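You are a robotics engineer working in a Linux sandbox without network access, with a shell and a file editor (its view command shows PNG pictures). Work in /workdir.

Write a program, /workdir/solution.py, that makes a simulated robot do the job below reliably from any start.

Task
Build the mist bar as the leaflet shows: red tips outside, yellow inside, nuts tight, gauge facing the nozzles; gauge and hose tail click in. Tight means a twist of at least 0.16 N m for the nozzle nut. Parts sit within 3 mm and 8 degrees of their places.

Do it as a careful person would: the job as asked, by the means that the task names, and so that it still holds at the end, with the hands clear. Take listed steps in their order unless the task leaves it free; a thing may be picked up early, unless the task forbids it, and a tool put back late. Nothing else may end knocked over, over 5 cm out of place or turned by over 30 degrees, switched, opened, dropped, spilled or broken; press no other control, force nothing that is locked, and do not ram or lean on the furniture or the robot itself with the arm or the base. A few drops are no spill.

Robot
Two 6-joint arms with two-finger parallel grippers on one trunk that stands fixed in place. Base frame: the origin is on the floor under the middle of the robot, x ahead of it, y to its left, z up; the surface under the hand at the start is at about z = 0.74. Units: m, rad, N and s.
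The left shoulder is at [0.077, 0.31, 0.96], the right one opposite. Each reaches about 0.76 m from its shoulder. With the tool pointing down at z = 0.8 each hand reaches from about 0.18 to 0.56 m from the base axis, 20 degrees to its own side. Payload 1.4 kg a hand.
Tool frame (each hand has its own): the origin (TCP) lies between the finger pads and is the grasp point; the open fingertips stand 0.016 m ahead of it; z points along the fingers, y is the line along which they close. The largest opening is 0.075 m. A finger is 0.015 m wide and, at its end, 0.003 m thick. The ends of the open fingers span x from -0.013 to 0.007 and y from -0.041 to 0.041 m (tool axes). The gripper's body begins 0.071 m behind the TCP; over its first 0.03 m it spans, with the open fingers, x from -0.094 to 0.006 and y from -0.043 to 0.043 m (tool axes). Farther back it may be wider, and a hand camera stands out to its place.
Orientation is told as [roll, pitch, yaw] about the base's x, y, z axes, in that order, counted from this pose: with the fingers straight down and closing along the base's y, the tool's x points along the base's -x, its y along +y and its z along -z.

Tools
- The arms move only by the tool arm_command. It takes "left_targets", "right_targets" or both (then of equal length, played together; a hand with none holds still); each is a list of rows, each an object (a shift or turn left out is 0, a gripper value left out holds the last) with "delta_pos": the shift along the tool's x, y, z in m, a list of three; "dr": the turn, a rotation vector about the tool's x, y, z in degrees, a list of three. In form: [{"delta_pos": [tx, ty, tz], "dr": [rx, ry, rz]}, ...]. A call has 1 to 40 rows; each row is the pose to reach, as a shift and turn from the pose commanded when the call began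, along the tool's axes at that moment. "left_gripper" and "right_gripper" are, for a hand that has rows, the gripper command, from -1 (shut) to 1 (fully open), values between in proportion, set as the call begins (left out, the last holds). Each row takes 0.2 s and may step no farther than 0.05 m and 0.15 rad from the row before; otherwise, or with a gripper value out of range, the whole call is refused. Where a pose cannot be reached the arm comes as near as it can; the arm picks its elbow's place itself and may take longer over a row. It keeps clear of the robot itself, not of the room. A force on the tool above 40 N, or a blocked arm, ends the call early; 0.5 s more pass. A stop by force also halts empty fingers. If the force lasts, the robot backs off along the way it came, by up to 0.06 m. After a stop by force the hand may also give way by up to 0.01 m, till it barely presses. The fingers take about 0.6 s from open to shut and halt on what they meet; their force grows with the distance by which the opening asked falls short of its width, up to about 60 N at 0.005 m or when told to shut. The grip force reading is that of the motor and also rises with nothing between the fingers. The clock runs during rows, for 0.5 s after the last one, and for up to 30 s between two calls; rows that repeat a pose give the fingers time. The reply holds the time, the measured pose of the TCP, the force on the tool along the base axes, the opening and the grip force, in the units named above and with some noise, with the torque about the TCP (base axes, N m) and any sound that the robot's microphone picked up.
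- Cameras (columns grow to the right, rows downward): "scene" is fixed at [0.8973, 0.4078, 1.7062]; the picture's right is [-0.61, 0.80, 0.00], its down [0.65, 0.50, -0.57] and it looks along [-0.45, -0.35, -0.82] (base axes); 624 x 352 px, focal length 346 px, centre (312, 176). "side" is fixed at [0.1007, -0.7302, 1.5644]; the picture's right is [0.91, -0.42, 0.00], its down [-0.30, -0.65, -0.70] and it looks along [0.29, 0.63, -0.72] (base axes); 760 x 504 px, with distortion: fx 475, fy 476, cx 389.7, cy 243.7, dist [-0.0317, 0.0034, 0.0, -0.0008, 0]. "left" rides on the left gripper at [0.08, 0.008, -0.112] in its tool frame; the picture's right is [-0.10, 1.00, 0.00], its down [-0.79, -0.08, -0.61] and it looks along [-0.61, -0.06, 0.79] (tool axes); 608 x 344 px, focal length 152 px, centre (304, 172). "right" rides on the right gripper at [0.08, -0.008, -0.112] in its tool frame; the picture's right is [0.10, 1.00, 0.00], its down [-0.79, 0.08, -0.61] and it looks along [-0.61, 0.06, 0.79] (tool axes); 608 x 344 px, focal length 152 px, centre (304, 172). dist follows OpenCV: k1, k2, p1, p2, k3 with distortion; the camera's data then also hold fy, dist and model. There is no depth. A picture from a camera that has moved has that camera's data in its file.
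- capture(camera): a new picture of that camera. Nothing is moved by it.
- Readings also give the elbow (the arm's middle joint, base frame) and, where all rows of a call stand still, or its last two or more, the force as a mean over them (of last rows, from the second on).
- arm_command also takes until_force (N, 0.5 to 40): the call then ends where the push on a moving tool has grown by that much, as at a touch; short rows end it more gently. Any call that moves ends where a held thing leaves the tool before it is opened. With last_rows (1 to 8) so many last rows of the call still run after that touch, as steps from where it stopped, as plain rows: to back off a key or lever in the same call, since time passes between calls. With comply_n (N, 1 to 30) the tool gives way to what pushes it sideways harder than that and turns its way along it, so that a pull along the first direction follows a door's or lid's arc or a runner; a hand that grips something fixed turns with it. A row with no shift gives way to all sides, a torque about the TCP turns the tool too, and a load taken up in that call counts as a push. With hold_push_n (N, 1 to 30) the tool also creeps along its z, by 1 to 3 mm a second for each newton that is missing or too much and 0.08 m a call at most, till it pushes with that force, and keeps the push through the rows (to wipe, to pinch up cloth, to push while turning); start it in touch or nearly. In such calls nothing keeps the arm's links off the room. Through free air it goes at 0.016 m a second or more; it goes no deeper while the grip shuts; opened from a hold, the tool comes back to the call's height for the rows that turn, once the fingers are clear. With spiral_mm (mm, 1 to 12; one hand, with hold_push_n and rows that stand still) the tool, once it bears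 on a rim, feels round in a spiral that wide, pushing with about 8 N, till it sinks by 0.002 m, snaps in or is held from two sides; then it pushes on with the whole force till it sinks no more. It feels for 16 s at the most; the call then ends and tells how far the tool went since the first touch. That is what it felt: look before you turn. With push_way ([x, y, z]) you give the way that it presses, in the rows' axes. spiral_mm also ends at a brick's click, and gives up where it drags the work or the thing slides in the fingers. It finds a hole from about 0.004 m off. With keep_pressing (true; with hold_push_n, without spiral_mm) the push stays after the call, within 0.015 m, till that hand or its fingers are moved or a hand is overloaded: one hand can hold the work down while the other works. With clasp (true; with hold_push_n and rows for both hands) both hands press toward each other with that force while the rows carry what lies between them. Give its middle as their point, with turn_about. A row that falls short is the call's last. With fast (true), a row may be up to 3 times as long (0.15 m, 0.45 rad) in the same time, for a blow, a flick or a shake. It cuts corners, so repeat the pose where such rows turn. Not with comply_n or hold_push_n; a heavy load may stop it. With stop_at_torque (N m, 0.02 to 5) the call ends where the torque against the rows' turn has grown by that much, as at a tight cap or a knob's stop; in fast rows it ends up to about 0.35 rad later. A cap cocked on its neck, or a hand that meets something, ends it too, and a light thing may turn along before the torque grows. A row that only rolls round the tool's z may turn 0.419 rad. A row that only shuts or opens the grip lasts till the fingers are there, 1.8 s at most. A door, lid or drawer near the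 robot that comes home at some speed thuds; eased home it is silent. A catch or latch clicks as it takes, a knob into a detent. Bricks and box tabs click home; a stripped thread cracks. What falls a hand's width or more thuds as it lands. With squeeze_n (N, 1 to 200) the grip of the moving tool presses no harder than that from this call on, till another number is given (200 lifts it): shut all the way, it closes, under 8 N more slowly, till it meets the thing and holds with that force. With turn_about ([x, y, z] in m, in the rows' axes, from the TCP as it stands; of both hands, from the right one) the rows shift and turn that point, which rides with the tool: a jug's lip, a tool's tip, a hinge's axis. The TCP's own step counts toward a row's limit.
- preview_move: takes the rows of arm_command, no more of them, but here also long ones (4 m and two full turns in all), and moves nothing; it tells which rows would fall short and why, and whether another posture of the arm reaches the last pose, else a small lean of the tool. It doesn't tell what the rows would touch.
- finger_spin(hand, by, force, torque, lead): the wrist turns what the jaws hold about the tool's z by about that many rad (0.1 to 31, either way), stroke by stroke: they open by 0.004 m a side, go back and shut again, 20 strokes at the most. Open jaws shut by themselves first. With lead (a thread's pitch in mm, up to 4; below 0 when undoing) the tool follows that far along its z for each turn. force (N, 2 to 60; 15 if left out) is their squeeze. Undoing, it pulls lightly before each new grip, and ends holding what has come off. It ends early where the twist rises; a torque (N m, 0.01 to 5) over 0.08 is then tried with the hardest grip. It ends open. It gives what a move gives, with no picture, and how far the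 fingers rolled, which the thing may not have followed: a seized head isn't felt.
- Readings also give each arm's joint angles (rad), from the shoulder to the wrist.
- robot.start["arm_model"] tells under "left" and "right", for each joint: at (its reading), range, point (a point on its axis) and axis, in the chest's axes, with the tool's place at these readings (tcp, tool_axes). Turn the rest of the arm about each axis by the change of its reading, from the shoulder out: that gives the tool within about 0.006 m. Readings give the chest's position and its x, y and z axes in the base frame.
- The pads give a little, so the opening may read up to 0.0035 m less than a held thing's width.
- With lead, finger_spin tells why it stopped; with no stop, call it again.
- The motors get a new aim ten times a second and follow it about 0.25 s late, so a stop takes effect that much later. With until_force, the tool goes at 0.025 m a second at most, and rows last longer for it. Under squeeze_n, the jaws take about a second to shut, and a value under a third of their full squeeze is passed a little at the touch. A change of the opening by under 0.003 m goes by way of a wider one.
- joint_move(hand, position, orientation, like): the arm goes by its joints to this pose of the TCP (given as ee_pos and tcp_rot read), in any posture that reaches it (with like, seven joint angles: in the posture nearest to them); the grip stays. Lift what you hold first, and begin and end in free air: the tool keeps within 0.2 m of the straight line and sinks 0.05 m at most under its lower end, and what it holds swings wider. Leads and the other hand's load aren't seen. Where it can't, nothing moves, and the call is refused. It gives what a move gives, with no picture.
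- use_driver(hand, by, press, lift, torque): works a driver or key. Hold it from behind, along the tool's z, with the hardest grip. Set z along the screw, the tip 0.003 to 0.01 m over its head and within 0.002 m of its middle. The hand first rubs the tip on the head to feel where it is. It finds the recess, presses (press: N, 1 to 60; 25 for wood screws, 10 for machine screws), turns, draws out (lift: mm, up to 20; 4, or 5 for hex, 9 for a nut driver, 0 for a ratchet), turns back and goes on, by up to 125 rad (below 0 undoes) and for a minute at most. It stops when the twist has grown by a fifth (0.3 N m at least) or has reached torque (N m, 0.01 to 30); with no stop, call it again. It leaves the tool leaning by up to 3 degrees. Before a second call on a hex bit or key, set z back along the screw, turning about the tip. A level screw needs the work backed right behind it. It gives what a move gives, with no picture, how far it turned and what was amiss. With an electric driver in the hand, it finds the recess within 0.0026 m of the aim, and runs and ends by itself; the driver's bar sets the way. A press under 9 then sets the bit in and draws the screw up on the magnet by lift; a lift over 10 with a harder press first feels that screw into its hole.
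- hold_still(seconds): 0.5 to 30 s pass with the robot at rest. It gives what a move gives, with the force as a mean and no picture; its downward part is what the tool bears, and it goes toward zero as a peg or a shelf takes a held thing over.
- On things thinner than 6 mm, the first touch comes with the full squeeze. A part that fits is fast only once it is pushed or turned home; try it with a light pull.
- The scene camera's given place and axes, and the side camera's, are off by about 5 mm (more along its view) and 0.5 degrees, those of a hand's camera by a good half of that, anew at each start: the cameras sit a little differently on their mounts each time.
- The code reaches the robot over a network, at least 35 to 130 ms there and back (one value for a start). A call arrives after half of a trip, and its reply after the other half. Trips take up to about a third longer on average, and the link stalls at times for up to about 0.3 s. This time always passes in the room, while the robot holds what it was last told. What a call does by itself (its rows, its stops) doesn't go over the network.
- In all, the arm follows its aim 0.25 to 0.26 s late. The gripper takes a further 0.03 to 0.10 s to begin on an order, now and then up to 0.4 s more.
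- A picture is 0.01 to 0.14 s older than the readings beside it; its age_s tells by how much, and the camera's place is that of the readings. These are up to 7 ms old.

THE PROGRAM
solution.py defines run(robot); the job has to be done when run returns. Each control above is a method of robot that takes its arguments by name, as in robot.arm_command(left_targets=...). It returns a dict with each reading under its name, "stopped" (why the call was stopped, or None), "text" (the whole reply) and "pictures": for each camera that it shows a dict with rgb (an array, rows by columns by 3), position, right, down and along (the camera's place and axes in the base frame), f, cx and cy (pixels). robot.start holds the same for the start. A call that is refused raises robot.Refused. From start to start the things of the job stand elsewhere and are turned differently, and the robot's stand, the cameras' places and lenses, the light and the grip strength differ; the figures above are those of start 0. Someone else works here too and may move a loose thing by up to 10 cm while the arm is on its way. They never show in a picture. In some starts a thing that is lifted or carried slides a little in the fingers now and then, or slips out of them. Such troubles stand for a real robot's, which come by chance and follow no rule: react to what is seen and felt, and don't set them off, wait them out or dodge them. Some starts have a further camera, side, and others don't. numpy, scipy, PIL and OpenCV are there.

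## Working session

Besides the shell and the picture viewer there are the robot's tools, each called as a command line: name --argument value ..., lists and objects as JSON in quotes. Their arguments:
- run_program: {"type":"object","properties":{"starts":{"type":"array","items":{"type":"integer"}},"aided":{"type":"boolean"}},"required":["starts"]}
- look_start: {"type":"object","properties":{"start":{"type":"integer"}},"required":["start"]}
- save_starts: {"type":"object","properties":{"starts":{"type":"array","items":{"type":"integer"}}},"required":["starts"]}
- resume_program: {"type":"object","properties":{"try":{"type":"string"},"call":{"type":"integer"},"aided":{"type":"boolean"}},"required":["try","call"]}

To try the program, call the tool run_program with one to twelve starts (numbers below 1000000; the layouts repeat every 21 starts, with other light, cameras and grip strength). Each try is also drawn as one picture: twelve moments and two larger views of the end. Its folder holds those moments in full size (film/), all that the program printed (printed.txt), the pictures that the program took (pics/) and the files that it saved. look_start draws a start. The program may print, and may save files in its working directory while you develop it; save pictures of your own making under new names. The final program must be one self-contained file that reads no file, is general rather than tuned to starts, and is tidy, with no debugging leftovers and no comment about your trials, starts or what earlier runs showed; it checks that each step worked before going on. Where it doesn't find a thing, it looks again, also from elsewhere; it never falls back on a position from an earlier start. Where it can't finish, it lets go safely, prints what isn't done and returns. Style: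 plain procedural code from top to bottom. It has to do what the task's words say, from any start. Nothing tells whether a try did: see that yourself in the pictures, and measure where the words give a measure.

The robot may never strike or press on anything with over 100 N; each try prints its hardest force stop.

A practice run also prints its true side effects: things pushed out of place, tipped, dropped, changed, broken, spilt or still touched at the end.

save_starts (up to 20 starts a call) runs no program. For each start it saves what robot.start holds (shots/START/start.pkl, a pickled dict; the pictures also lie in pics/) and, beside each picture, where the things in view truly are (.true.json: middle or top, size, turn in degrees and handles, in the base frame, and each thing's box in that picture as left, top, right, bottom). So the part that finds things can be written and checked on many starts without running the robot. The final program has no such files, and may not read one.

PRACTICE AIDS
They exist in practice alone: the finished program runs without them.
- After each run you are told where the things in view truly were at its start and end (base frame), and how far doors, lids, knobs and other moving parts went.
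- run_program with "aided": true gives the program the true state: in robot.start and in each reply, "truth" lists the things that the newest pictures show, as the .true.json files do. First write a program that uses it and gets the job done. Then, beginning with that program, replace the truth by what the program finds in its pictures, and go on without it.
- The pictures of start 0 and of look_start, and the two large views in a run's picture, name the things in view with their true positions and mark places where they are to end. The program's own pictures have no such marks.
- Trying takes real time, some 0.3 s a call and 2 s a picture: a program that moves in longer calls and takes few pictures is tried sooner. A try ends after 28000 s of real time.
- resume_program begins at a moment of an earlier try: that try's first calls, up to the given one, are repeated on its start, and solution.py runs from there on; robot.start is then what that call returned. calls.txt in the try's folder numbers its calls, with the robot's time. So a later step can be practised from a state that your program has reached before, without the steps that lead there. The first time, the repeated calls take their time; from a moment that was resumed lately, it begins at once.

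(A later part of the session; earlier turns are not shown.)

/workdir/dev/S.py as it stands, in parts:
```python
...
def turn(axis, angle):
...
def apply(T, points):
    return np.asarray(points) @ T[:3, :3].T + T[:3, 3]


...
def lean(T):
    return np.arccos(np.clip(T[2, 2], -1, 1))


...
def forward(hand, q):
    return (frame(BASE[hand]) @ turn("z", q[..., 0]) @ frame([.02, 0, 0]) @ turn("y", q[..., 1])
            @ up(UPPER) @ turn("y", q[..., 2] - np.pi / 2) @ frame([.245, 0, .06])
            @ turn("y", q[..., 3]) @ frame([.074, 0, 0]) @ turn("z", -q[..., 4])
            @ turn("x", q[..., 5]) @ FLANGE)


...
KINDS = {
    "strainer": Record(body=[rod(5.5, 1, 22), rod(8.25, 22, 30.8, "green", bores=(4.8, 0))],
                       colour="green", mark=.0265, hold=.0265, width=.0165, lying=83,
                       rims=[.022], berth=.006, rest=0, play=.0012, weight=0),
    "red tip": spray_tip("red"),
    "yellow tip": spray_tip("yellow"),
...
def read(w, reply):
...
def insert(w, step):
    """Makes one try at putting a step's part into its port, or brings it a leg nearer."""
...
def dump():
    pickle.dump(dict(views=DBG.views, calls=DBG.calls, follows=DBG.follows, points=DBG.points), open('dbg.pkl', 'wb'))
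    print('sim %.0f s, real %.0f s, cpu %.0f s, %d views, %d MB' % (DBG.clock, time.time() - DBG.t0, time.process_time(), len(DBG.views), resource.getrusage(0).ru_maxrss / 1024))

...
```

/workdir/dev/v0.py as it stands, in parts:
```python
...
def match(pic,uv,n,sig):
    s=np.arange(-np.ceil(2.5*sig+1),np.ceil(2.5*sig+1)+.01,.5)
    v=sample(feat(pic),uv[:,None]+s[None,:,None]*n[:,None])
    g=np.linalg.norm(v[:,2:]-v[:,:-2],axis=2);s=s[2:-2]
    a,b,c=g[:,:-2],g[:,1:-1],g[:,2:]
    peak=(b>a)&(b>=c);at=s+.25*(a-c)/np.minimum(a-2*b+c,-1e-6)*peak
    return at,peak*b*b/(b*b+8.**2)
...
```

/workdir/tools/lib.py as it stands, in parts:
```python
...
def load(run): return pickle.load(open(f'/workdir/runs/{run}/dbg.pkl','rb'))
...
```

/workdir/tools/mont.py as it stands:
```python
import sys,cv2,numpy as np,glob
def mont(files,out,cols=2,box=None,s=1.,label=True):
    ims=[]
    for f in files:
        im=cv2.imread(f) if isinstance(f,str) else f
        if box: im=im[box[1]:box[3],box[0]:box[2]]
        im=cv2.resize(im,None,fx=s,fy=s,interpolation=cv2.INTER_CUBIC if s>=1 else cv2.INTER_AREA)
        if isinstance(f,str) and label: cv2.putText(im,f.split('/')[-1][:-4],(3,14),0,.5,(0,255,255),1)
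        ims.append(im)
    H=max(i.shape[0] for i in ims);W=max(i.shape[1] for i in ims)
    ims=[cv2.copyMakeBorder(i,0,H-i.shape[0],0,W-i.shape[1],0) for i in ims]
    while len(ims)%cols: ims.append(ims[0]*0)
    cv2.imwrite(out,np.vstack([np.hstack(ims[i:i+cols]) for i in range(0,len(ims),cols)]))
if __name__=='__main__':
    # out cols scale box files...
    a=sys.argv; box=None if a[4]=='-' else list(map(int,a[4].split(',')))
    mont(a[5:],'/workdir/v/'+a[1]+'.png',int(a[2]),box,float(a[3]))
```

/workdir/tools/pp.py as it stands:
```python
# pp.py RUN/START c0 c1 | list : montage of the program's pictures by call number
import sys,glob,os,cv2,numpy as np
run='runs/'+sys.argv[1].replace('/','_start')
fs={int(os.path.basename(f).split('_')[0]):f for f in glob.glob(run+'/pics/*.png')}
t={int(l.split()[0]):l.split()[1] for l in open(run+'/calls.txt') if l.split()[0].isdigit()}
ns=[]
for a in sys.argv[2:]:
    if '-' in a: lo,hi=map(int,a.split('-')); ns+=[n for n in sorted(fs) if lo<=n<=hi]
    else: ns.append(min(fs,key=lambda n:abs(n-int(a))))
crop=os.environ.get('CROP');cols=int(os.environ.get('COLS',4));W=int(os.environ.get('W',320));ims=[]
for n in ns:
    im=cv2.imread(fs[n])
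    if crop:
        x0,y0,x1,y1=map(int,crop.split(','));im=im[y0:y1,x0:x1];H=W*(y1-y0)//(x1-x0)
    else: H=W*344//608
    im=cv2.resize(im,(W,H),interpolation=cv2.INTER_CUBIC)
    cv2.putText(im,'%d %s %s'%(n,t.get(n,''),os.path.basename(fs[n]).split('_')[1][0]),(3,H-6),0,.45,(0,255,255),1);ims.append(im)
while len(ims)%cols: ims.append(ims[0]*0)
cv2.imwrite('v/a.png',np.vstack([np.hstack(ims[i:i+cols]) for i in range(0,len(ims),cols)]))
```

View /workdir/v/a.png

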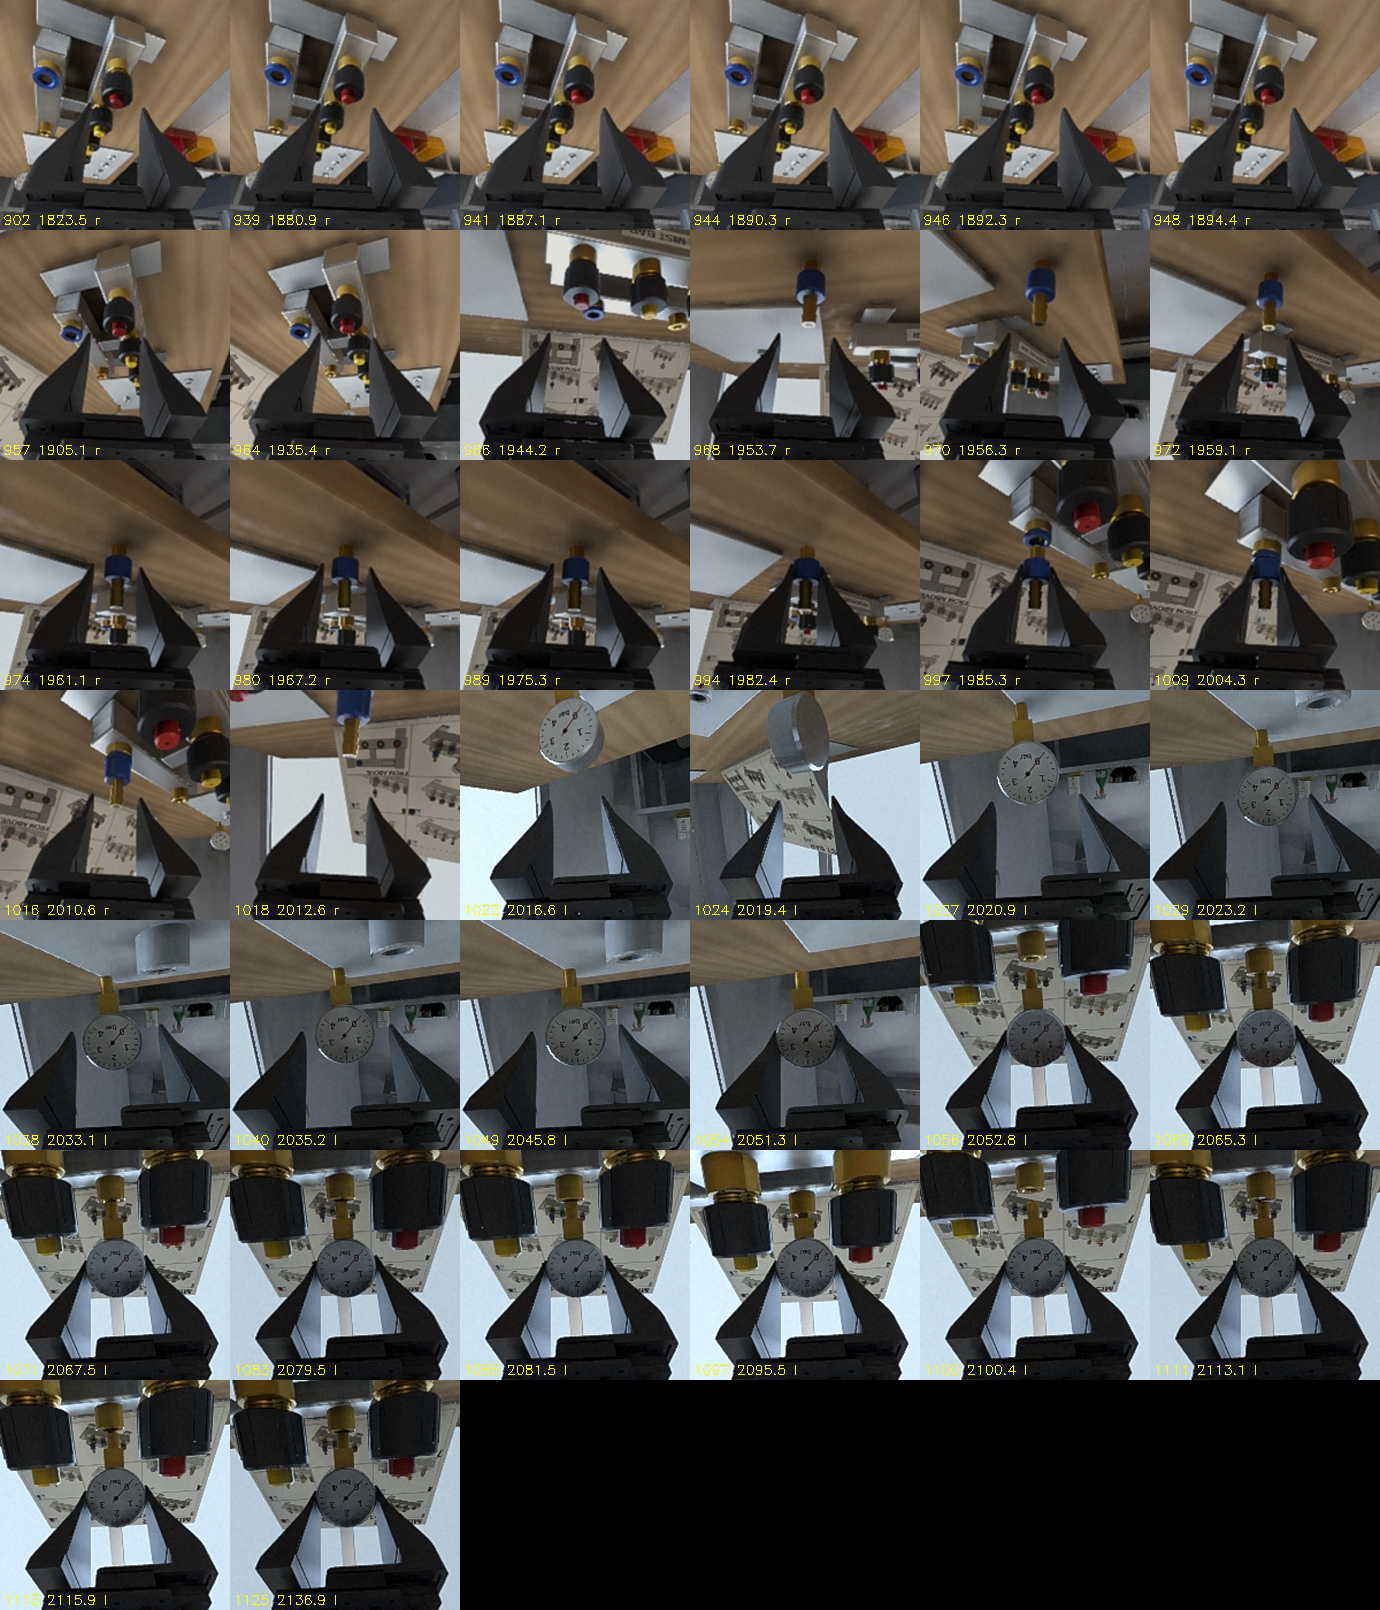

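```bash
cd /workdir && ls runs/042_start211/pics/*.png | sed 's/.*\///' | sort -n | awk -F_ '$1>1015 && $1<1230 {printf "%s ", $1}'; echo; awk '$1>1090 && $1<1125' runs/042_start211/calls.txt | tr '\n' ';'; CROP=234,60,374,220 COLS=6 W=230 python tools/pp.py 042/211 1097-1200
```

```text
1016 1018 1022 1024 1027 1029 1038 1040 1049 1054 1056 1069 1071 1083 1085 1097 1100 1111 1113 1125 1127 1138 1140 1152 1155 1157 1166 1179 1182 1184 1186 1188 1190 1192 1195 1197 1199 1201 1203 1205 1207 1209 1212 1215 1217 1219 1221 1223 1225 1227 1229 
1091 2087.5 s arm_command;1092 2088.9 s arm_command;1093 2090.3 s arm_command;1094 2090.4 s capture;1095 2092.2 s arm_command;1096 2095.4 s arm_command;1097 2095.5 s capture;1098 2099.1 s arm_command;1099 2099.2 s capture;1100 2100.4 s arm_command;1101 2101.4 s arm_command;1102 2102.4 s arm_command;1103 2103.4 s arm_command;1104 2104.4 s arm_command;1105 2105.8 s arm_command;1106 2107.2 s arm_command;1107 2107.3 s capture;1108 2108.9 s arm_command;1109 2110.3 s arm_command;1110 2111.7 s arm_command;1111 2113.1 s arm_command;1112 2114.5 s arm_command;1113 2115.9 s arm_command;1114 2117.8 s arm_command;1115 2119.0 s arm_command;1116 2120.2 s arm_command;1117 2121.4 s arm_command;1118 2122.6 s arm_command;1119 2124.6 s arm_command;1120 2124.8 s capture;1121 2125.9 s joint_move;1122 2130.5 s arm_command;1123 2130.6 s capture;1124 2136.8 s arm_command;
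```

View /workdir/v/a.png

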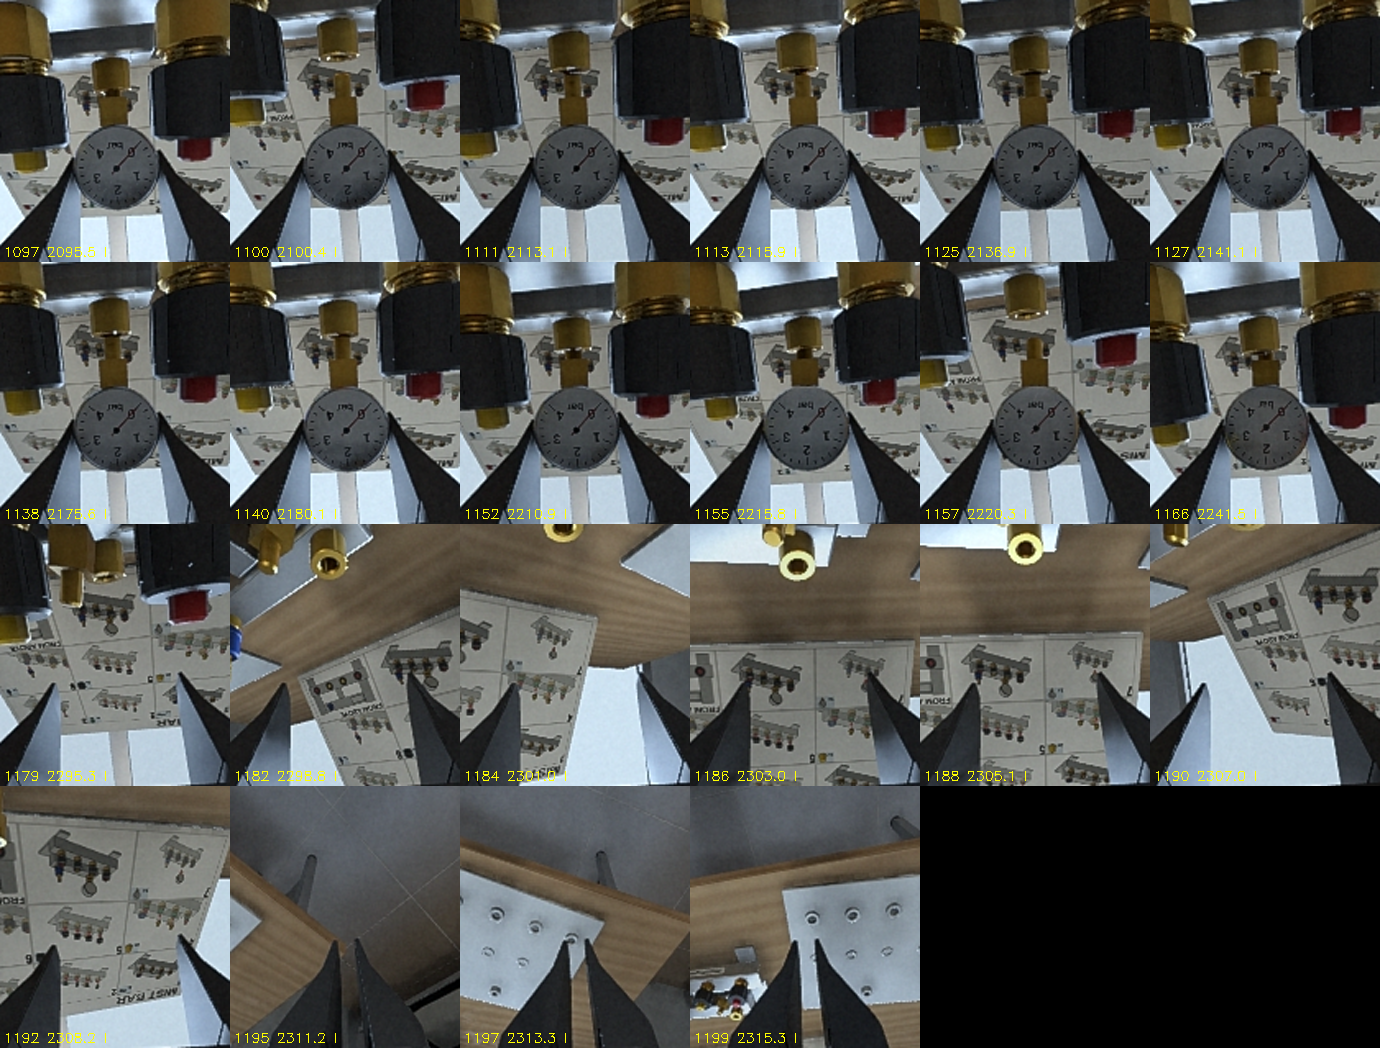

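```bash
cd /workdir && cat tools/g; cat > /tmp/gs.py <<'EOF'
import glob,re
for f in sorted(glob.glob('/workdir/runs/0[34]*_start*/**/out.txt',recursive=True)):
    L=open(f).read().splitlines()
    name=f.split('/')[3]
    idx=[i for i,l in enumerate(L) if 'STEP 13 gauge' in l]
    if not idx: continue
    out=[];cur=None
    for l in L[idx[0]:]:
        m=re.search(r'route gauge (\w+) tilt (-?\d+) cost (\S+) (\S+) slant (\S+) side (\d)(.*)',l)
        if m: cur='%s t%s s%s c%s%s'%(m[1][0],m[2],m[6],m[4],' VIA' if 'VIA' in m[7] else '')
        if 'ROUGH' in l: cur='rough'
        if re.search(r'\bgap 0',l): out.append('| '+cur+' ')
        if re.search(r'\d+ +foot \d',l): out.append('d')
        if 'set down' in l: out.append('set(%s)'%re.search(r'tilt (\d+)',l)[1] if 'tilt' in l else 'set')
        if 'left the tool' in l: out.append('LEFT')
        if 'NOT SEATED' in l: out.append('NS')
        if "'snap'" in l: out.append('*')
    print(name.replace('_start','/'),'L%d'%(int(name.split('start')[1].split('_')[0])%21),''.join(out))
EOF
python /tmp/gs.py
```

```text
#!/bin/bash
# g RUN t0 t1 pattern exclude
awk -v a=$2 -v b=$3 '$1>=a && $1<=b' /workdir/runs/$1/out.txt | grep -E "${4:-.}" | grep -v -E "${5:-zzzz}" | grep -v -E "${CAL:- cal }" | sed 's/  */ /g; s/\[ /[/g; s/ \]/]/g; s/ man \[.*//' | cut -c1-${W:-130}
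030/43 L1 | l t60 s1 c2.6 ddddd*
030/44 L2 
030/46 L4 | r t25 s1 c8.5 VIA set(0)| l t44 s1 c0.9 *d
030/48 L6 | l t35 s1 c0.4 d*
030/53 L11 | l t20 s1 c0.2 d*
030/57 L15 | l t40 s1 c0.8 *d
030/60 L18 | l t10 s2 c1.3 d*
030/79 L16 | l t52 s2 c1.7 ddd*
030/92 L8 | l t62 s2 c5.1 set(0)| l t62 s2 c5.1 set(0)| l t62 s2 c5.1 set(0)| l t62 s2 c5.1 set(0)| l t62 s2 c5.1 d*
031/113 L8 | l t62 s2 c5.6 set(0)| l t62 s2 c5.7 set(0)| l t62 s2 c5.7 set(0)| l t62 s2 c5.7 set(0)| l t62 s2 c5.7 set(0)| l t62 s2 c5.7 set(0)| l t62 s2 c5.7 set(0)| l t62 s2 c5.7 set(0)| l t62 s2 c5.7 set(0)| l t62 s2 c5.7 set(0)| l t62 s2 c5.7 set(0)| l t62 s2 c5.6 set(90)| r t60 s1 c8.7 VIA set(0)
031/46 L4 | r t58 s1 c4.5 d*
031/47 L5 | l t40 s1 c0.8 d*
031/51 L9 | l t20 s1 c7.6 VIA set(0)| r t20 s3 c0.3 ddd*
031/52 L10 | l t15 s0 c8.2 VIA set(0)| l t44 s1 c1.0 d*
031/53 L11 | l t25 s1 c0.3 *d
031/56 L14 | l t10 s1 c8.0 VIA set(0)| r t35 s3 c0.7 d*
031/75 L12 | l t66 s0 c5.3 dd*
031/79 L16 | l t54 s2 c2.0 d*
032/63 L0 | l t44 s1 c1.0 d*
032/64 L1 | l t60 s1 c3.2 d*
032/66 L3 | l t40 s1 c1.3 d*
032/69 L6 | l t40 s1 c0.7 d*
032/70 L7 | l t64 s1 c4.2 dddddd*
032/76 L13 | l t30 s2 c0.9 d*
032/78 L15 | l t46 s1 c1.2 d*
032/80 L17 | r t52 s2 c2.3 d*
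032/81 L18 | l t10 s2 c1.5 *d
032/82 L19 | l t30 s1 c0.3 d*
033/100 L16 | l t54 s2 c2.0 dddd*d
033/134 L8 | l t66 s2 c6.3 *d
033/146 L20 | l t42 s2 c1.4 dd*
033/65 L2 
033/67 L4 | r t60 s1 c4.6 *d
033/68 L5 | l t40 s1 c0.9 d*
033/72 L9 | l t25 s1 c7.6 VIA set(0)| r t25 s3 c0.3 dddd*
033/74 L11 | l t25 s1 c0.3 *d
033/77 L14 | l t10 s1 c8.0 VIA set(0)| r t35 s3 c0.7 d*
035/117 L12 | l t66 s0 c5.2 d*
035/121 L16 | l t54 s2 c2.2 dd*
035/167 L20 | l t44 s2 c1.4 *d
035/73 L10 | l t15 s0 c8.3 VIA set(0)| l t44 s1 c1.0 d*
035/86 L2 | l t30 s3 c9.0 VIA set(0)| l t48 s0 c1.9 d*
035/87 L3 | l t40 s1 c1.5 d*
035/88 L4 | r t58 s1 c4.6 *d
035/91 L7 | l t66 s1 c6.6 dddd
035/98 L14 | l t10 s1 c8.0 VIA set(0)| r t35 s3 c0.7 d*d
036/91 L7 | l t66 s1 c7.8 dddddNS| r t40 s2 c2.7 d*
037/168 L0 | l t44 s1 c1.0 *d
037/173 L5 | l t40 s1 c0.9 d*
037/175 L7 | l t66 s1 c8.2 LEFTNS
037/176 L8 | l t0 s0 c8.5 VIA set(0)| l t35 s1 c0.6 d*
037/177 L9 | l t25 s1 c7.6 VIA set(0)| r t25 s3 c0.3 d*
037/179 L11 | l t25 s1 c0.3 LEFTNS| l t116 s3 c16.4 VIA set(90)| r t60 s3 c8.4 VIA set(0)| l t25 s1 c0.4 d*
037/180 L12 | l t66 s0 c5.1 dd*
037/182 L14 | l t10 s1 c8.0 VIA set(0)| r t35 s3 c0.7 d*
037/184 L16 | r t20 s3 c0.2 dd*
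037/188 L20 | r t42 s3 c1.0 d*
038/175 L7 
039/175 L7 | rough set(90)| rough set(90)| l t76 s1 c4.0 ddd*
040/169 L1 | l t66 s1 c3.7 d*
040/170 L2 | l t30 s3 c9.0 VIA set(0)| l t48 s0 c2.1 *d
040/171 L3 | l t40 s1 c1.6 d*
040/174 L6 | l t40 s1 c0.6 LEFTNS| r t60 s2 c8.0 | l t40 s1 c2.8 | l t44 s1 c3.7 
040/178 L10 | l t15 s0 c8.3 VIA set(0)| l t44 s1 c1.0 d*
040/183 L15 | l t46 s1 c1.2 d*
040/185 L17 | r t56 s2 c2.8 ddd*
040/187 L19 | l t30 s1 c0.3 d*
041/172 L4 | r t58 s1 c4.9 *d
041/174 L6 | l t40 s1 c0.6 d*
041/175 L7 | l t66 s1 c7.6 ddNS| l t48 s1 c1.1 d*
041/189 L0 | l t44 s1 c1.0 dd*
041/201 L12 | l t66 s0 c5.0 dd*
041/202 L13 | l t30 s2 c0.9 *d
041/205 L16 | l t54 s2 c2.2 *d
041/207 L18 | l t10 s2 c1.7 d*
041/209 L20 | l t25 s2 c0.4 d*
```

```bash
cd /workdir && awk '$2>790 && $2<1000' runs/042_start218/calls.txt | grep -v arm_command | awk '{printf "%s:%s:%s ", $1,$2,substr($4,1,3)}'; CROP=234,70,374,220 COLS=6 W=230 python tools/pp.py 042/218 380-440
```

```text
367:799.9:cap 369:805.1:cap 371:810.5:cap 373:812.6:cap 379:817.7:cap 382:821.4:cap 385:824.3:cap 387:830.6:cap 393:836.6:cap 399:843.7:cap 401:849.0:cap 403:856.2:cap 405:859.9:cap 407:864.8:cap 409:867.6:cap 415:872.7:cap 417:873.8:cap 420:877.3:cap 424:884.4:joi 426:889.0:cap 428:893.0:cap 430:896.7:cap 432:906.0:cap 434:910.6:cap 436:915.1:cap 438:919.6:cap 440:923.8:cap 442:927.9:cap 444:932.0:cap 446:936.3:cap 449:945.5:cap 451:950.2:cap 453:954.7:cap 455:959.2:cap 457:963.3:cap 459:967.5:cap 461:971.6:cap 463:975.9:cap 465:980.2:cap 466:980.3:cap 
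```

View /workdir/v/a.png

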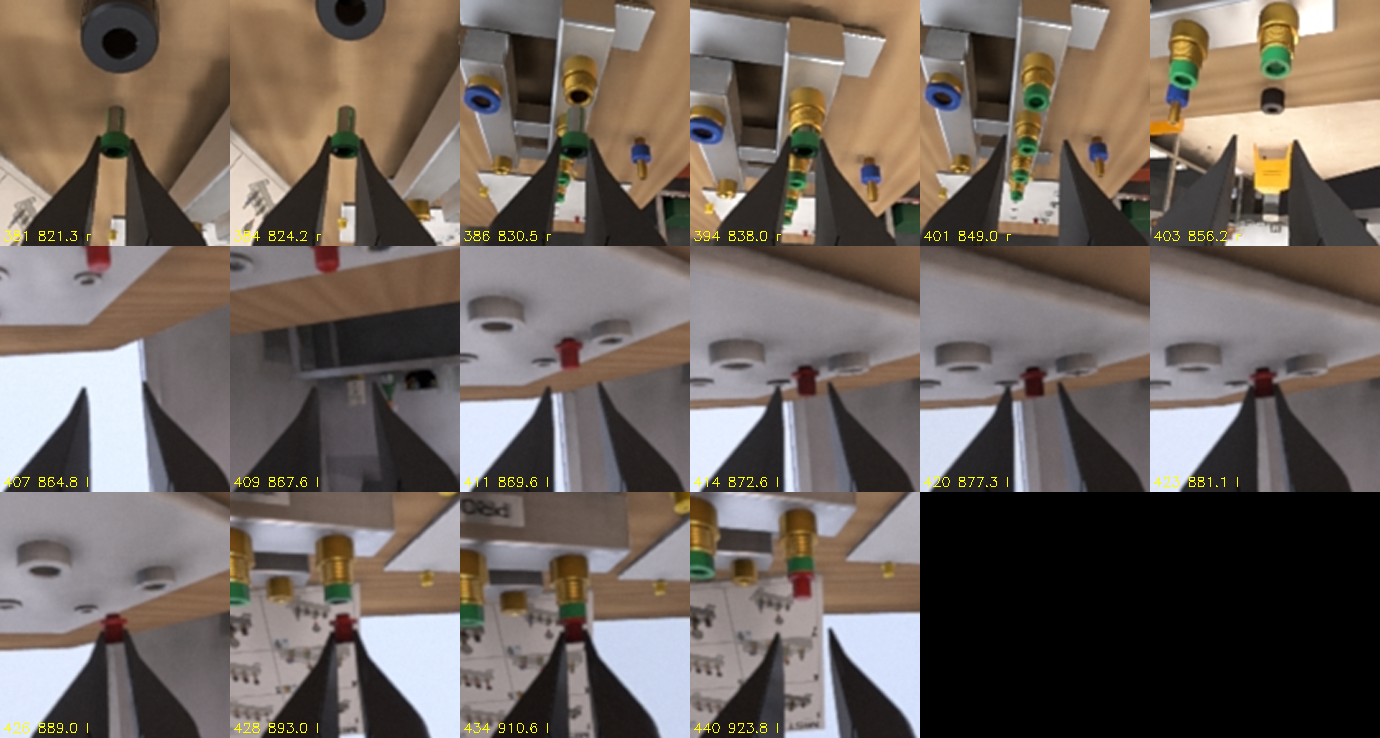

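```bash
cd /workdir && CROP=264,110,344,200 COLS=5 W=270 python tools/pp.py 042/218 443-472; for f in runs/042_start218/pics/4{5,6}*.json; do echo -n "$(basename $f) "; cut -c1-150 $f; echo; done; awk '$1>405 && $1<428' runs/042_start218/calls.txt | tr '\n' ';'
```

```text
451_left.json {"position": [0.6272, 0.2073, 0.774], "right": [-0.1724, 0.9686, -0.1789], "down": [-0.0808, 0.1671, 0.9827], "along": [0.9817, 0.1838, 0.0494], "f": 

457_left.json {"position": [0.6252, 0.2072, 0.7683], "right": [-0.1768, 0.9689, -0.1726], "down": [-0.0716, 0.1623, 0.9841], "along": [0.9816, 0.1863, 0.0406], "f":

459_left.json {"position": [0.6261, 0.2067, 0.7683], "right": [-0.1758, 0.969, -0.1735], "down": [-0.0769, 0.1622, 0.9838], "along": [0.9814, 0.1863, 0.046], "f": 1

462_left.json {"position": [0.6265, 0.2068, 0.7668], "right": [-0.1745, 0.9689, -0.1755], "down": [-0.083, 0.1632, 0.9831], "along": [0.9812, 0.1861, 0.052], "f": 1

468_left.json {"position": [0.6167, 0.2903, 0.793], "right": [0.3508, 0.9298, 0.1111], "down": [-0.1394, -0.0655, 0.9881], "along": [0.9261, -0.3621, 0.1066], "f": 

406 864.7 s arm_command;407 864.8 s capture;408 867.5 s arm_command;409 867.6 s capture;410 868.6 s arm_command;411 869.6 s arm_command;412 870.6 s arm_command;413 871.6 s arm_command;414 872.6 s arm_command;415 872.7 s capture;416 873.7 s arm_command;417 873.8 s capture;418 875.8 s arm_command;419 877.2 s arm_command;420 877.3 s capture;421 878.3 s arm_command;422 879.7 s arm_command;423 881.1 s arm_command;424 884.4 s joint_move;425 888.9 s arm_command;426 889.0 s capture;427 892.9 s arm_command;
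```

View /workdir/v/a.png

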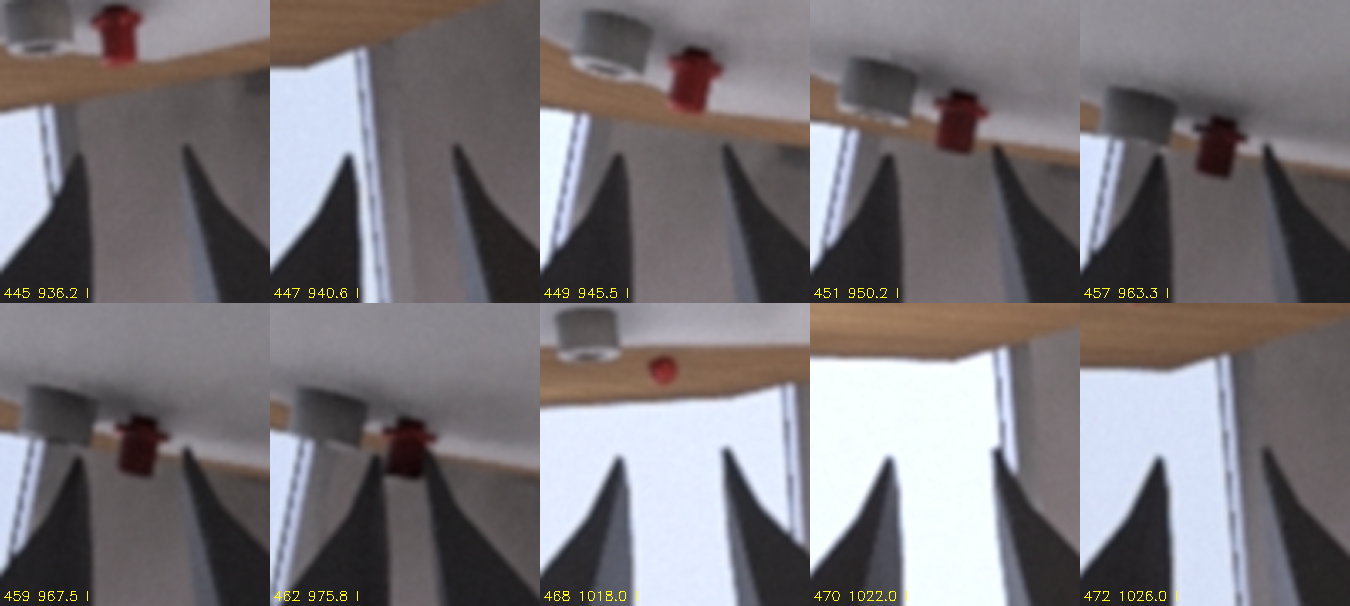

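```bash
cd /workdir && cat tools/lib.py | head -40; cat src/z_debug.py | head -120
```

```text
import os; os.environ["OPENBLAS_NUM_THREADS"]="1"
import sys,json,glob,pickle,time; sys.path.insert(0,'/workdir/dev'); sys.path.insert(0,'/workdir/tools')
import S
from S import *
from mont import mont
np.set_printoptions(precision=4,suppress=True,linewidth=190)
NAMES={'nozzle strainer':'strainer','red spray tip':'red tip','yellow spray tip':'yellow tip','nozzle nut':'nut','hose tail':'hose tail','pressure gauge':'gauge'}
HALF={'strainer':.0155,'red tip':.009,'yellow tip':.009,'nut':.011,'hose tail':.028,'gauge':.0395}
def truth(s):
    T={}
    for f in glob.glob(f'/workdir/shots/{s}/pics/*.true.json'):
        for t in json.load(open(f))['things']: T[(t['name'],tuple(t['centre']))]=t
    return list(T.values())
def start(s): return pickle.load(open(f'/workdir/shots/{s}/start.pkl','rb'))
def draw(view,solids,size=300,pad=10,dots=True,text='',box=None):
    uv=outline(within(view,getattr(view,"bare",view.free)),solids,[])[1];H,W=view.rgb.shape[:2]
    al=pixels(view,apply(inv(view.pose),corners(solids)))
    x0,y0,x1,y1=box or (*np.clip(al.min(0)-pad,0,[W-9,H-9]).astype(int),*np.clip(al.max(0)+pad,9,[W,H]).astype(int))
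    s=min(size/(x1-x0),size/(y1-y0))
    im=cv2.resize(view.rgb[y0:y1,x0:x1,::-1],None,fx=s,fy=s,interpolation=cv2.INTER_CUBIC)
    for u in uv if dots else (): cv2.circle(im,tuple((((u-[x0,y0]+.5)*s-.5)*8).round().astype(int).tolist()),8,(255,0,255),-1,cv2.LINE_AA,3)
    cv2.putText(im,text,(3,13),0,.45,(0,255,255),1)
    return im
def thaw(d):
    d=d if len(d["x"])==51 else dict(d,x=np.zeros(51))
    rgb=cv2.imread(d['file']) if 'file' in d else cv2.imdecode(d['png'],1);sm=cv2.GaussianBlur(rgb.astype(np.float32),(0,0),.6)
    un=lambda b:np.unpackbits(b)[:rgb.size//3].reshape(rgb.shape[:2])*np.uint8(64)
    v=Record(**{**d,'free':un(d['free']),'bare':un(d['bare'])},rgb=rgb,tones=np.int16(sm@OPPONENT.T*64),maps={c:np.uint8(m*64) for c,m in colour_maps(sm).items()});v.pose=camera_pose(v.x,v);return v
def load(run): return pickle.load(open(f'/workdir/runs/{run}/dbg.pkl','rb'))
def world(s=0):
    return begin(Record(start=start(s%21)))
def surveyed(run,n=18):
    D=load(run);w=world();V=[thaw(d) for d in D['views'][:n]];q=DBG.quiet;DBG.quiet=True
    for v in V: calibrate(w,v,True)
    for v in V: v.pose=camera_pose(w.x,v)
    DBG.quiet=q;T={(t['name'],tuple(t['centre'])):t for v in V for t in v.truth}.values()
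    m=[t for t in T if 'manif' in t['name']][0]
    A=manifold_pose(w.x)@inv(frame([*m['centre'][:2],TABLE])@turn('z',np.radians(m['yaw'])))
    return w,V,[dict(t,c=apply(A,t['centre']),T=A@frame(t['centre'])@turn('z',np.radians(t['yaw']))) for t in T]
cv2.setNumThreads(1)


# ======================================================== debugging only
import pickle, time, traceback, sys, os, resource
np.set_printoptions(precision=4, suppress=True, linewidth=200)
DBG = Record(views=[], calls=[], follows=[], truth=[], clock=0., t0=time.time(), out=None, quiet=False, verbose=False, name='', tl=[], n=0, points={}, cap=4600, begun=0, progress=0, step=-1)
TRUE_NAMES = {'nozzle strainer': 'strainer', 'red spray tip': 'red tip', 'yellow spray tip': 'yellow tip', 'nozzle nut': 'nut', 'hose tail': 'hose tail', 'pressure gauge': 'gauge'}
HALF = {'strainer': .0155, 'red tip': .009, 'yellow tip': .009, 'nut': .011, 'hose tail': .028, 'gauge': .0395}

def log(*a):
    if DBG.quiet: return
    print('%4.0f' % DBG.clock, *a, file=DBG.out or sys.stdout, flush=True)

class Spy:
    def __init__(s, robot):
        s.robot = robot; s.start = robot.start; s.Refused = robot.Refused
        if s.start.get('clock', 1) > 0:
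            s.start = dict(robot.hold_still(seconds=.5)); s.start['pictures'] = {h: robot.capture(camera=h)['pictures'][h] for h in HANDS}
        DBG.truth = robot.start.get('truth') or []; DBG.out = open('out.txt', 'w'); DBG.t0 = time.time(); DBG.begun = DBG.progress = robot.start.get('clock', 0)
    def __getattr__(s, name):
        def call(**k):
            DBG.n += 1
            if DBG.clock - DBG.begun > DBG.cap or DBG.clock - DBG.progress > 900: raise TimeoutError
            r = getattr(s.robot, name)(**k)
            DBG.truth = r.get('truth') or DBG.truth; DBG.clock = r.get('clock', DBG.clock)
            return r
        return call

def note_call(w, hand, options):
    r = w.reply
    ex = {k: v for k, v in r.items() if not k.startswith(('left_', 'right_', 'chest', 'text', 'truth', 'pictures', 'clock', 'stop')) and 'allow a turn' not in k}
    if ex or r['stopped']: log('   !', hand, r['stopped'], ex, r[hand + '_ft_force'])
    DBG.calls.append(dict(hand=hand, aim=w.arm[hand].aim, q=w.arm[hand].q, clock=r['clock'], F=r[hand + '_ft_force'], M=r[hand + '_torque'], gap=w.arm[hand].gap))

def note_follow(w, hand, path, lead, way, learn):
    DBG.follows.append(dict(hand=hand, path=np.array(path), lead=lead, way=way, learn=learn, q=w.arm[hand].q, clock=DBG.clock))

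def note_view(w, view):
    view.index = len(DBG.views)
    d = {k: v for k, v in vars(view).items() if k not in ('rgb', 'tones', 'maps', 'free', 'bare')}
    os.makedirs('views', exist_ok=True); cv2.imwrite('views/%d.png' % view.index, view.rgb); del view.rgb
    d.update(file=os.path.abspath('views/%d.png' % view.index), free=np.packbits(view.free > .5), bare=np.packbits(view.bare > .5), truth=DBG.truth, clock=DBG.clock, x=w.x.copy(), P=w.P.astype(np.float32), name=sys._getframe(3).f_code.co_name if sys._getframe(2).f_code.co_name == 'look' else 'survey', fitted=dict(w.fitted), parts=[(p.kind, p.T) for p in w.parts], furniture=w.furniture)
    if view.camera in HANDS:
        a = w.arm[view.camera]; d.update(aim=a.aim, gap=a.gap, held=(a.part.kind, a.part.grasp) if a.part else None)
    DBG.views.append(d)

def checkpoint(w):
    if 2 * len(w.fitted) - len(w.loose) > DBG.step: DBG.step, DBG.progress = 2 * len(w.fitted) - len(w.loose), max(DBG.clock, DBG.begun)
    d = {k: v for k, v in vars(w).items() if k not in ('robot', 'reply')}
    d['parts'] = [Record(**{k: v for k, v in vars(p).items() if k != 'views'}) for p in w.parts]
    DBG.points[DBG.n] = pickle.dumps(d)

def restore(w):
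    import os
    if w.robot.start.get('clock', 1) > 0:
        run, n = open('/workdir/dev/resume.txt').read().split()
        vars(w).update(pickle.loads(pickle.load(open('/workdir/runs/%s/dbg.pkl' % run, 'rb'))['points'][int(n)]))
        for arm in w.arm.values(): arm.adrift = True
    DBG.w = w

def dump():
    pickle.dump(dict(views=DBG.views, calls=DBG.calls, follows=DBG.follows, points=DBG.points), open('dbg.pkl', 'wb'))
    print('sim %.0f s, real %.0f s, cpu %.0f s, %d views, %d MB' % (DBG.clock, time.time() - DBG.t0, time.process_time(), len(DBG.views), resource.getrusage(0).ru_maxrss / 1024))

def true_near(w, kind, point):
    m = [t for t in DBG.truth if 'manif' in t['name']]
    if m: DBG.man = m[0]
    m = getattr(DBG, 'man', None)
    T = [t for t in DBG.truth if TRUE_NAMES.get(t['name']) == kind]
    if not m or not T: return None
    off = np.r_[w.x[48:50] - m['centre'][:2], 0]
    t = min(T, key=lambda t: norm(t['centre'] + off - point))
    return dict(t, c=t['centre'] + off, rel=apply(inv(manifold_pose(w.x)), t['centre'] + off), m=m)

def versus(w, part, T=None):
    c = apply(part.T if T is None else T, [0, 0, HALF[part.kind]]); t = true_near(w, part.kind, c)
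    return 'err %s tilt %s yaw %s' % (((c - t['c']) * 1e3).round(1), t['tilt'], t['yaw']) if t else ''

def seated(w, kind, seat):
    c = apply(seat, [0, 0, HALF[kind]]); t = true_near(w, kind, apply(manifold_pose(w.x), c))
    return 'TRUE %s tilt %s yaw %s man %s %s' % (((t['rel'] - c) * 1e3).round(1), t['tilt'], t['yaw'], t['m']['centre'][:2], t['m']['yaw']) if t else ''

def note_parts(w):
    log('parts', len(w.parts), ' '.join('%s%.1f@%.3f,%.3f/%d' % (p.kind[0], p.merit, *mark(p)[:2], np.degrees(lean(p.T))) for p in w.parts))

def run(robot, job=run):
    try: job(robot)
    except TimeoutError: print('TIMEOUT')
    except Exception: traceback.print_exc(file=sys.stdout)
    print('fitted', len(DBG.w.fitted), 'loose', len(DBG.w.loose)); dump()
```

```bash
cd /workdir && sed -n 45,130p src/b_shapes.py; grep -n "def finger" -A12 src/*.py | head -40
```

```text
TABLE = .74
NOZZLES = (-87, -29, 29, 87)
MANIFOLD = ([block(0, -21, 119, 17, 12, 44), block(0, 47, 80.6, 16, 12, 44),
             block(0, 13.5, 11.7, 17.5, 16, 39),
             block(-98, 0, 16, 67, 0, 10), block(98, 0, 16, 67, 0, 10),
             rod(10.5, 44, 60, "yellow", -58, 47, (4.7, 0)),
             rod(12, 44, 55.7, None, 58, 47), rod(13, 55.7, 60, "blue", 58, 47, (6.6, 0))]
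            + [rod(11.5, 44, 58.4, "yellow", x, -21) for x in NOZZLES]
            + [rod(9.5, 58.4, 70, None, x, -21, (6, 0)) for x in NOZZLES])
LEAFLET = placed(turn("x", np.radians(60)), [block(0, 150, 210, 150, 0, 3)])
BOARD = [block(0, 0, 128, 133, 0, 8)]
HOLDERS = ([rod(11.5, 8, 18, None, 0, 30, (6.5, 0))],
           [rod(9.5, 8, 21, None, 0, 85, (5, 0))]
           + [rod(11, 8, 18, None, x, -85, (6, 0)) for x in (-90, -30, 30, 90)]
           + [rod(9.5, 8, 12, None, x, -7, (4.5, 0)) for x in (-90, -30, 30, 90)])


def spray_tip(colour):
    return Record(body=[rod(4.1, .6, 4, colour), rod(8.5, 4, 6.5, colour),
                        rod(5.25, 6.5, 17.9, colour)],
                  colour=colour, mark=.009, hold=.0173, width=.011, lying=103,
                  rims=[.004], berth=.006, rest=0, play=.001, weight=0)


# A part's origin is its foot.  mark: height of its coloured bulk; hold: height of the grasp;
# width: the opening at which it is held; lying: its lean in degrees when it lies; play: how far
# off it still enters its port; berth: its distance from the rim on arrival; weight: in N.
# Heights above its seat: rims, where a miss stops it; rest, where it sits until screwed down.
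KINDS = {
    "strainer": Record(body=[rod(5.5, 1, 22), rod(8.25, 22, 30.8, "green", bores=(4.8, 0))],
                       colour="green", mark=.0265, hold=.0265, width=.0165, lying=83,
                       rims=[.022], berth=.006, rest=0, play=.0012, weight=0),
    "red tip": spray_tip("red"),
    "yellow tip": spray_tip("yellow"),
    "nut": Record(body=[rod(14, 0, 22, "black", bores=(6.3, 10))],
                  colour="black", mark=.011, hold=.014, width=.028, lying=90,
                  rims=[.011, .019], berth=.014, rest=.005, play=.0015, weight=.05),
    "hose tail": Record(body=[rod(6.8, .7, 14), rod(12, 14, 30.7, "blue"), rod(5.4, 30.7, 56)],
                        colour="blue", mark=.023, hold=.026, width=.0225, lying=90,
                        rims=[.014], berth=.006, rest=0, play=.0012, weight=.2),
    "gauge": Record(body=[rod(4.5, 0, 14, "yellow"), block(0, 0, 7.8, 7.8, 14, 29.5, "yellow")]
                    + placed(up(.054) @ turn("x", np.pi / 2),
                             [rod(25, -9.5, 9.5), rod(23, -11, 11)]),
                    colour="yellow", mark=.018, hold=.057, width=.0216, lying=90,
                    rims=[.014], berth=.006, rest=0, play=.001, weight=.7),
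}
CLICK_IN = ("hose tail", "gauge")
ON_RIM = 68                                         # the lean of a gauge that lies on its rim

# The leaflet's steps in their order: a kind of part and its seat on the manifold.
STEPS = [(kind, frame(np.array([x, y, z]) / 1e3)) for kind, xs, y, z in (
    ("strainer", NOZZLES, -21, 48), ("red tip", (-87, 87), -21, 75),
    ("yellow tip", (-29, 29), -21, 75), ("nut", NOZZLES, -21, 63),
    ("hose tail", (58,), 47, 46), ("gauge", (-58,), 47, 46)) for x in xs]


src/a_base.py:148:def finger(side, gap):
src/a_base.py-149-    """Corners of a finger in the tool frame."""
src/a_base.py-150-    return np.array([(x, side * (gap / 2 + y), z)
src/a_base.py-151-                     for back, thick, z in ((-.004, .003, .016), (-.094, .03, -.071))
src/a_base.py-152-                     for x in (back, .007) for y in (0, thick)])
src/a_base.py-153-
src/a_base.py-154-
```

```bash
cd /workdir && cat > /tmp/ds.py <<'EOF'
import sys; sys.path.insert(0,'/workdir/tools')
from lib import *
import re
rows=[]
for f in sorted(glob.glob('/workdir/runs/0[34]*_start*/out.txt')):
    name=f.split('/')[3]
    try: D=load(name)
    except Exception: continue
    L=open(f).read().splitlines()
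    V=D['views'];C=D['calls'];tc=np.array([c['clock'] for c in C])
    for i,l in enumerate(L):
        m=re.match(r'\s*(\d+) +gap (\S+) (\S+)',l)
        if not m: continue
        t=int(m[1]);wd=float(m[3])
        if wd>.02: continue
        vs=[v for v in V if abs(v['clock']-t)<1.3 and v.get('held') and v['name']=='regard']
        if not vs or 'held' not in L[i+1]+L[i+2]: continue
        v=vs[0];kind,G=v['held']
        hl=L[i+1] if 'held' in L[i+1] else L[i+2]
        d=np.array(re.findall(r'\[([^\]]*)\]',hl)[0].split(),float)
        hold=KINDS[kind].hold if wd<.0168 else .0052
        p=apply(G,[0,0,hold])+turn('y',-.58)[:3,:3]@d[:3]/1e3
        T=forward(v['camera'],v['q']);tilt=180-np.degrees(lean(T));PT=T@G
        k=np.searchsorted(tc,v['clock']);gaps=[c['gap'] for c in C[k:k+3]]
        left=[x for x in L[i:i+40] if 'left the tool' in x and int(x.split()[0])<t+12]
        rows.append((name,t,kind,tilt,np.degrees(lean(PT)),p*1e3,float(m[2]),gaps,wd,[int(x.split()[0])-t for x in left],T[2,1]))
pickle.dump(rows,open('/tmp/rows.pkl','wb'))
print(len(rows))
for r in rows:
    if r[9] or r[7][0]<r[8]-.0022 or r[5][2]>14.5: print(r[0],r[1],r[2],'tilt %.0f lean %.0f'%r[3:5],r[5].round(1),r[6],r[7],r[8],r[9],round(r[10],2))
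for kind in ('strainer','tip'):
  for lo,hi in ((0,30),(30,45),(45,55),(55,99)):
    P=np.array([r[5] for r in rows if kind in r[2] and lo<=r[3]<hi]);print(kind,lo,len(P),P.mean(0).round(1),P.std(0).round(1),np.percentile(P[:,2],[90,98]).round(1))
EOF
python /tmp/ds.py
```

```text
654
031_start56 602 red tip tilt 47 lean 2 [-1.1 -0.1 10.9] 0.0111 [0.0111, 0.0105, 0.0105] 0.011 [7] -0.04
032_start81 722 red tip tilt 31 lean 101 [ 0.8 -0.3 14.8] 0.0106 [0.0106, 0.0104, 0.0104] 0.011 [] -0.03
033_start100 1197 yellow tip tilt 33 lean 99 [ 1.3 -0.6 14.9] 0.0111 [0.0111, 0.027, 0.027] 0.011 [] -0.07
strainer 0 132 [-0.1  0.  10.7] [1.  0.2 0.5] [11.3 11.7]
strainer 30 137 [-0.2  0.1 10.6] [1.2 0.2 0.8] [11.2 13.4]
strainer 45 48 [-0.2  0.1 10.8] [1.2 0.2 0.6] [11.4 12.7]
strainer 55 14 [ 0.   0.2 11.2] [1.6 0.2 0.8] [12.7 12.8]
tip 0 114 [-0.2  0.1 10.7] [1.2 0.1 0.7] [11.4 11.9]
tip 30 143 [-0.3 -0.  10.8] [1.3 0.2 0.9] [11.5 13.8]
tip 45 56 [-0.7  0.  10.6] [1.4 0.1 0.6] [11.3 11.7]
tip 55 10 [ 0.4  0.1 11.2] [1.7 0.1 0.8] [11.8 12.6]
```

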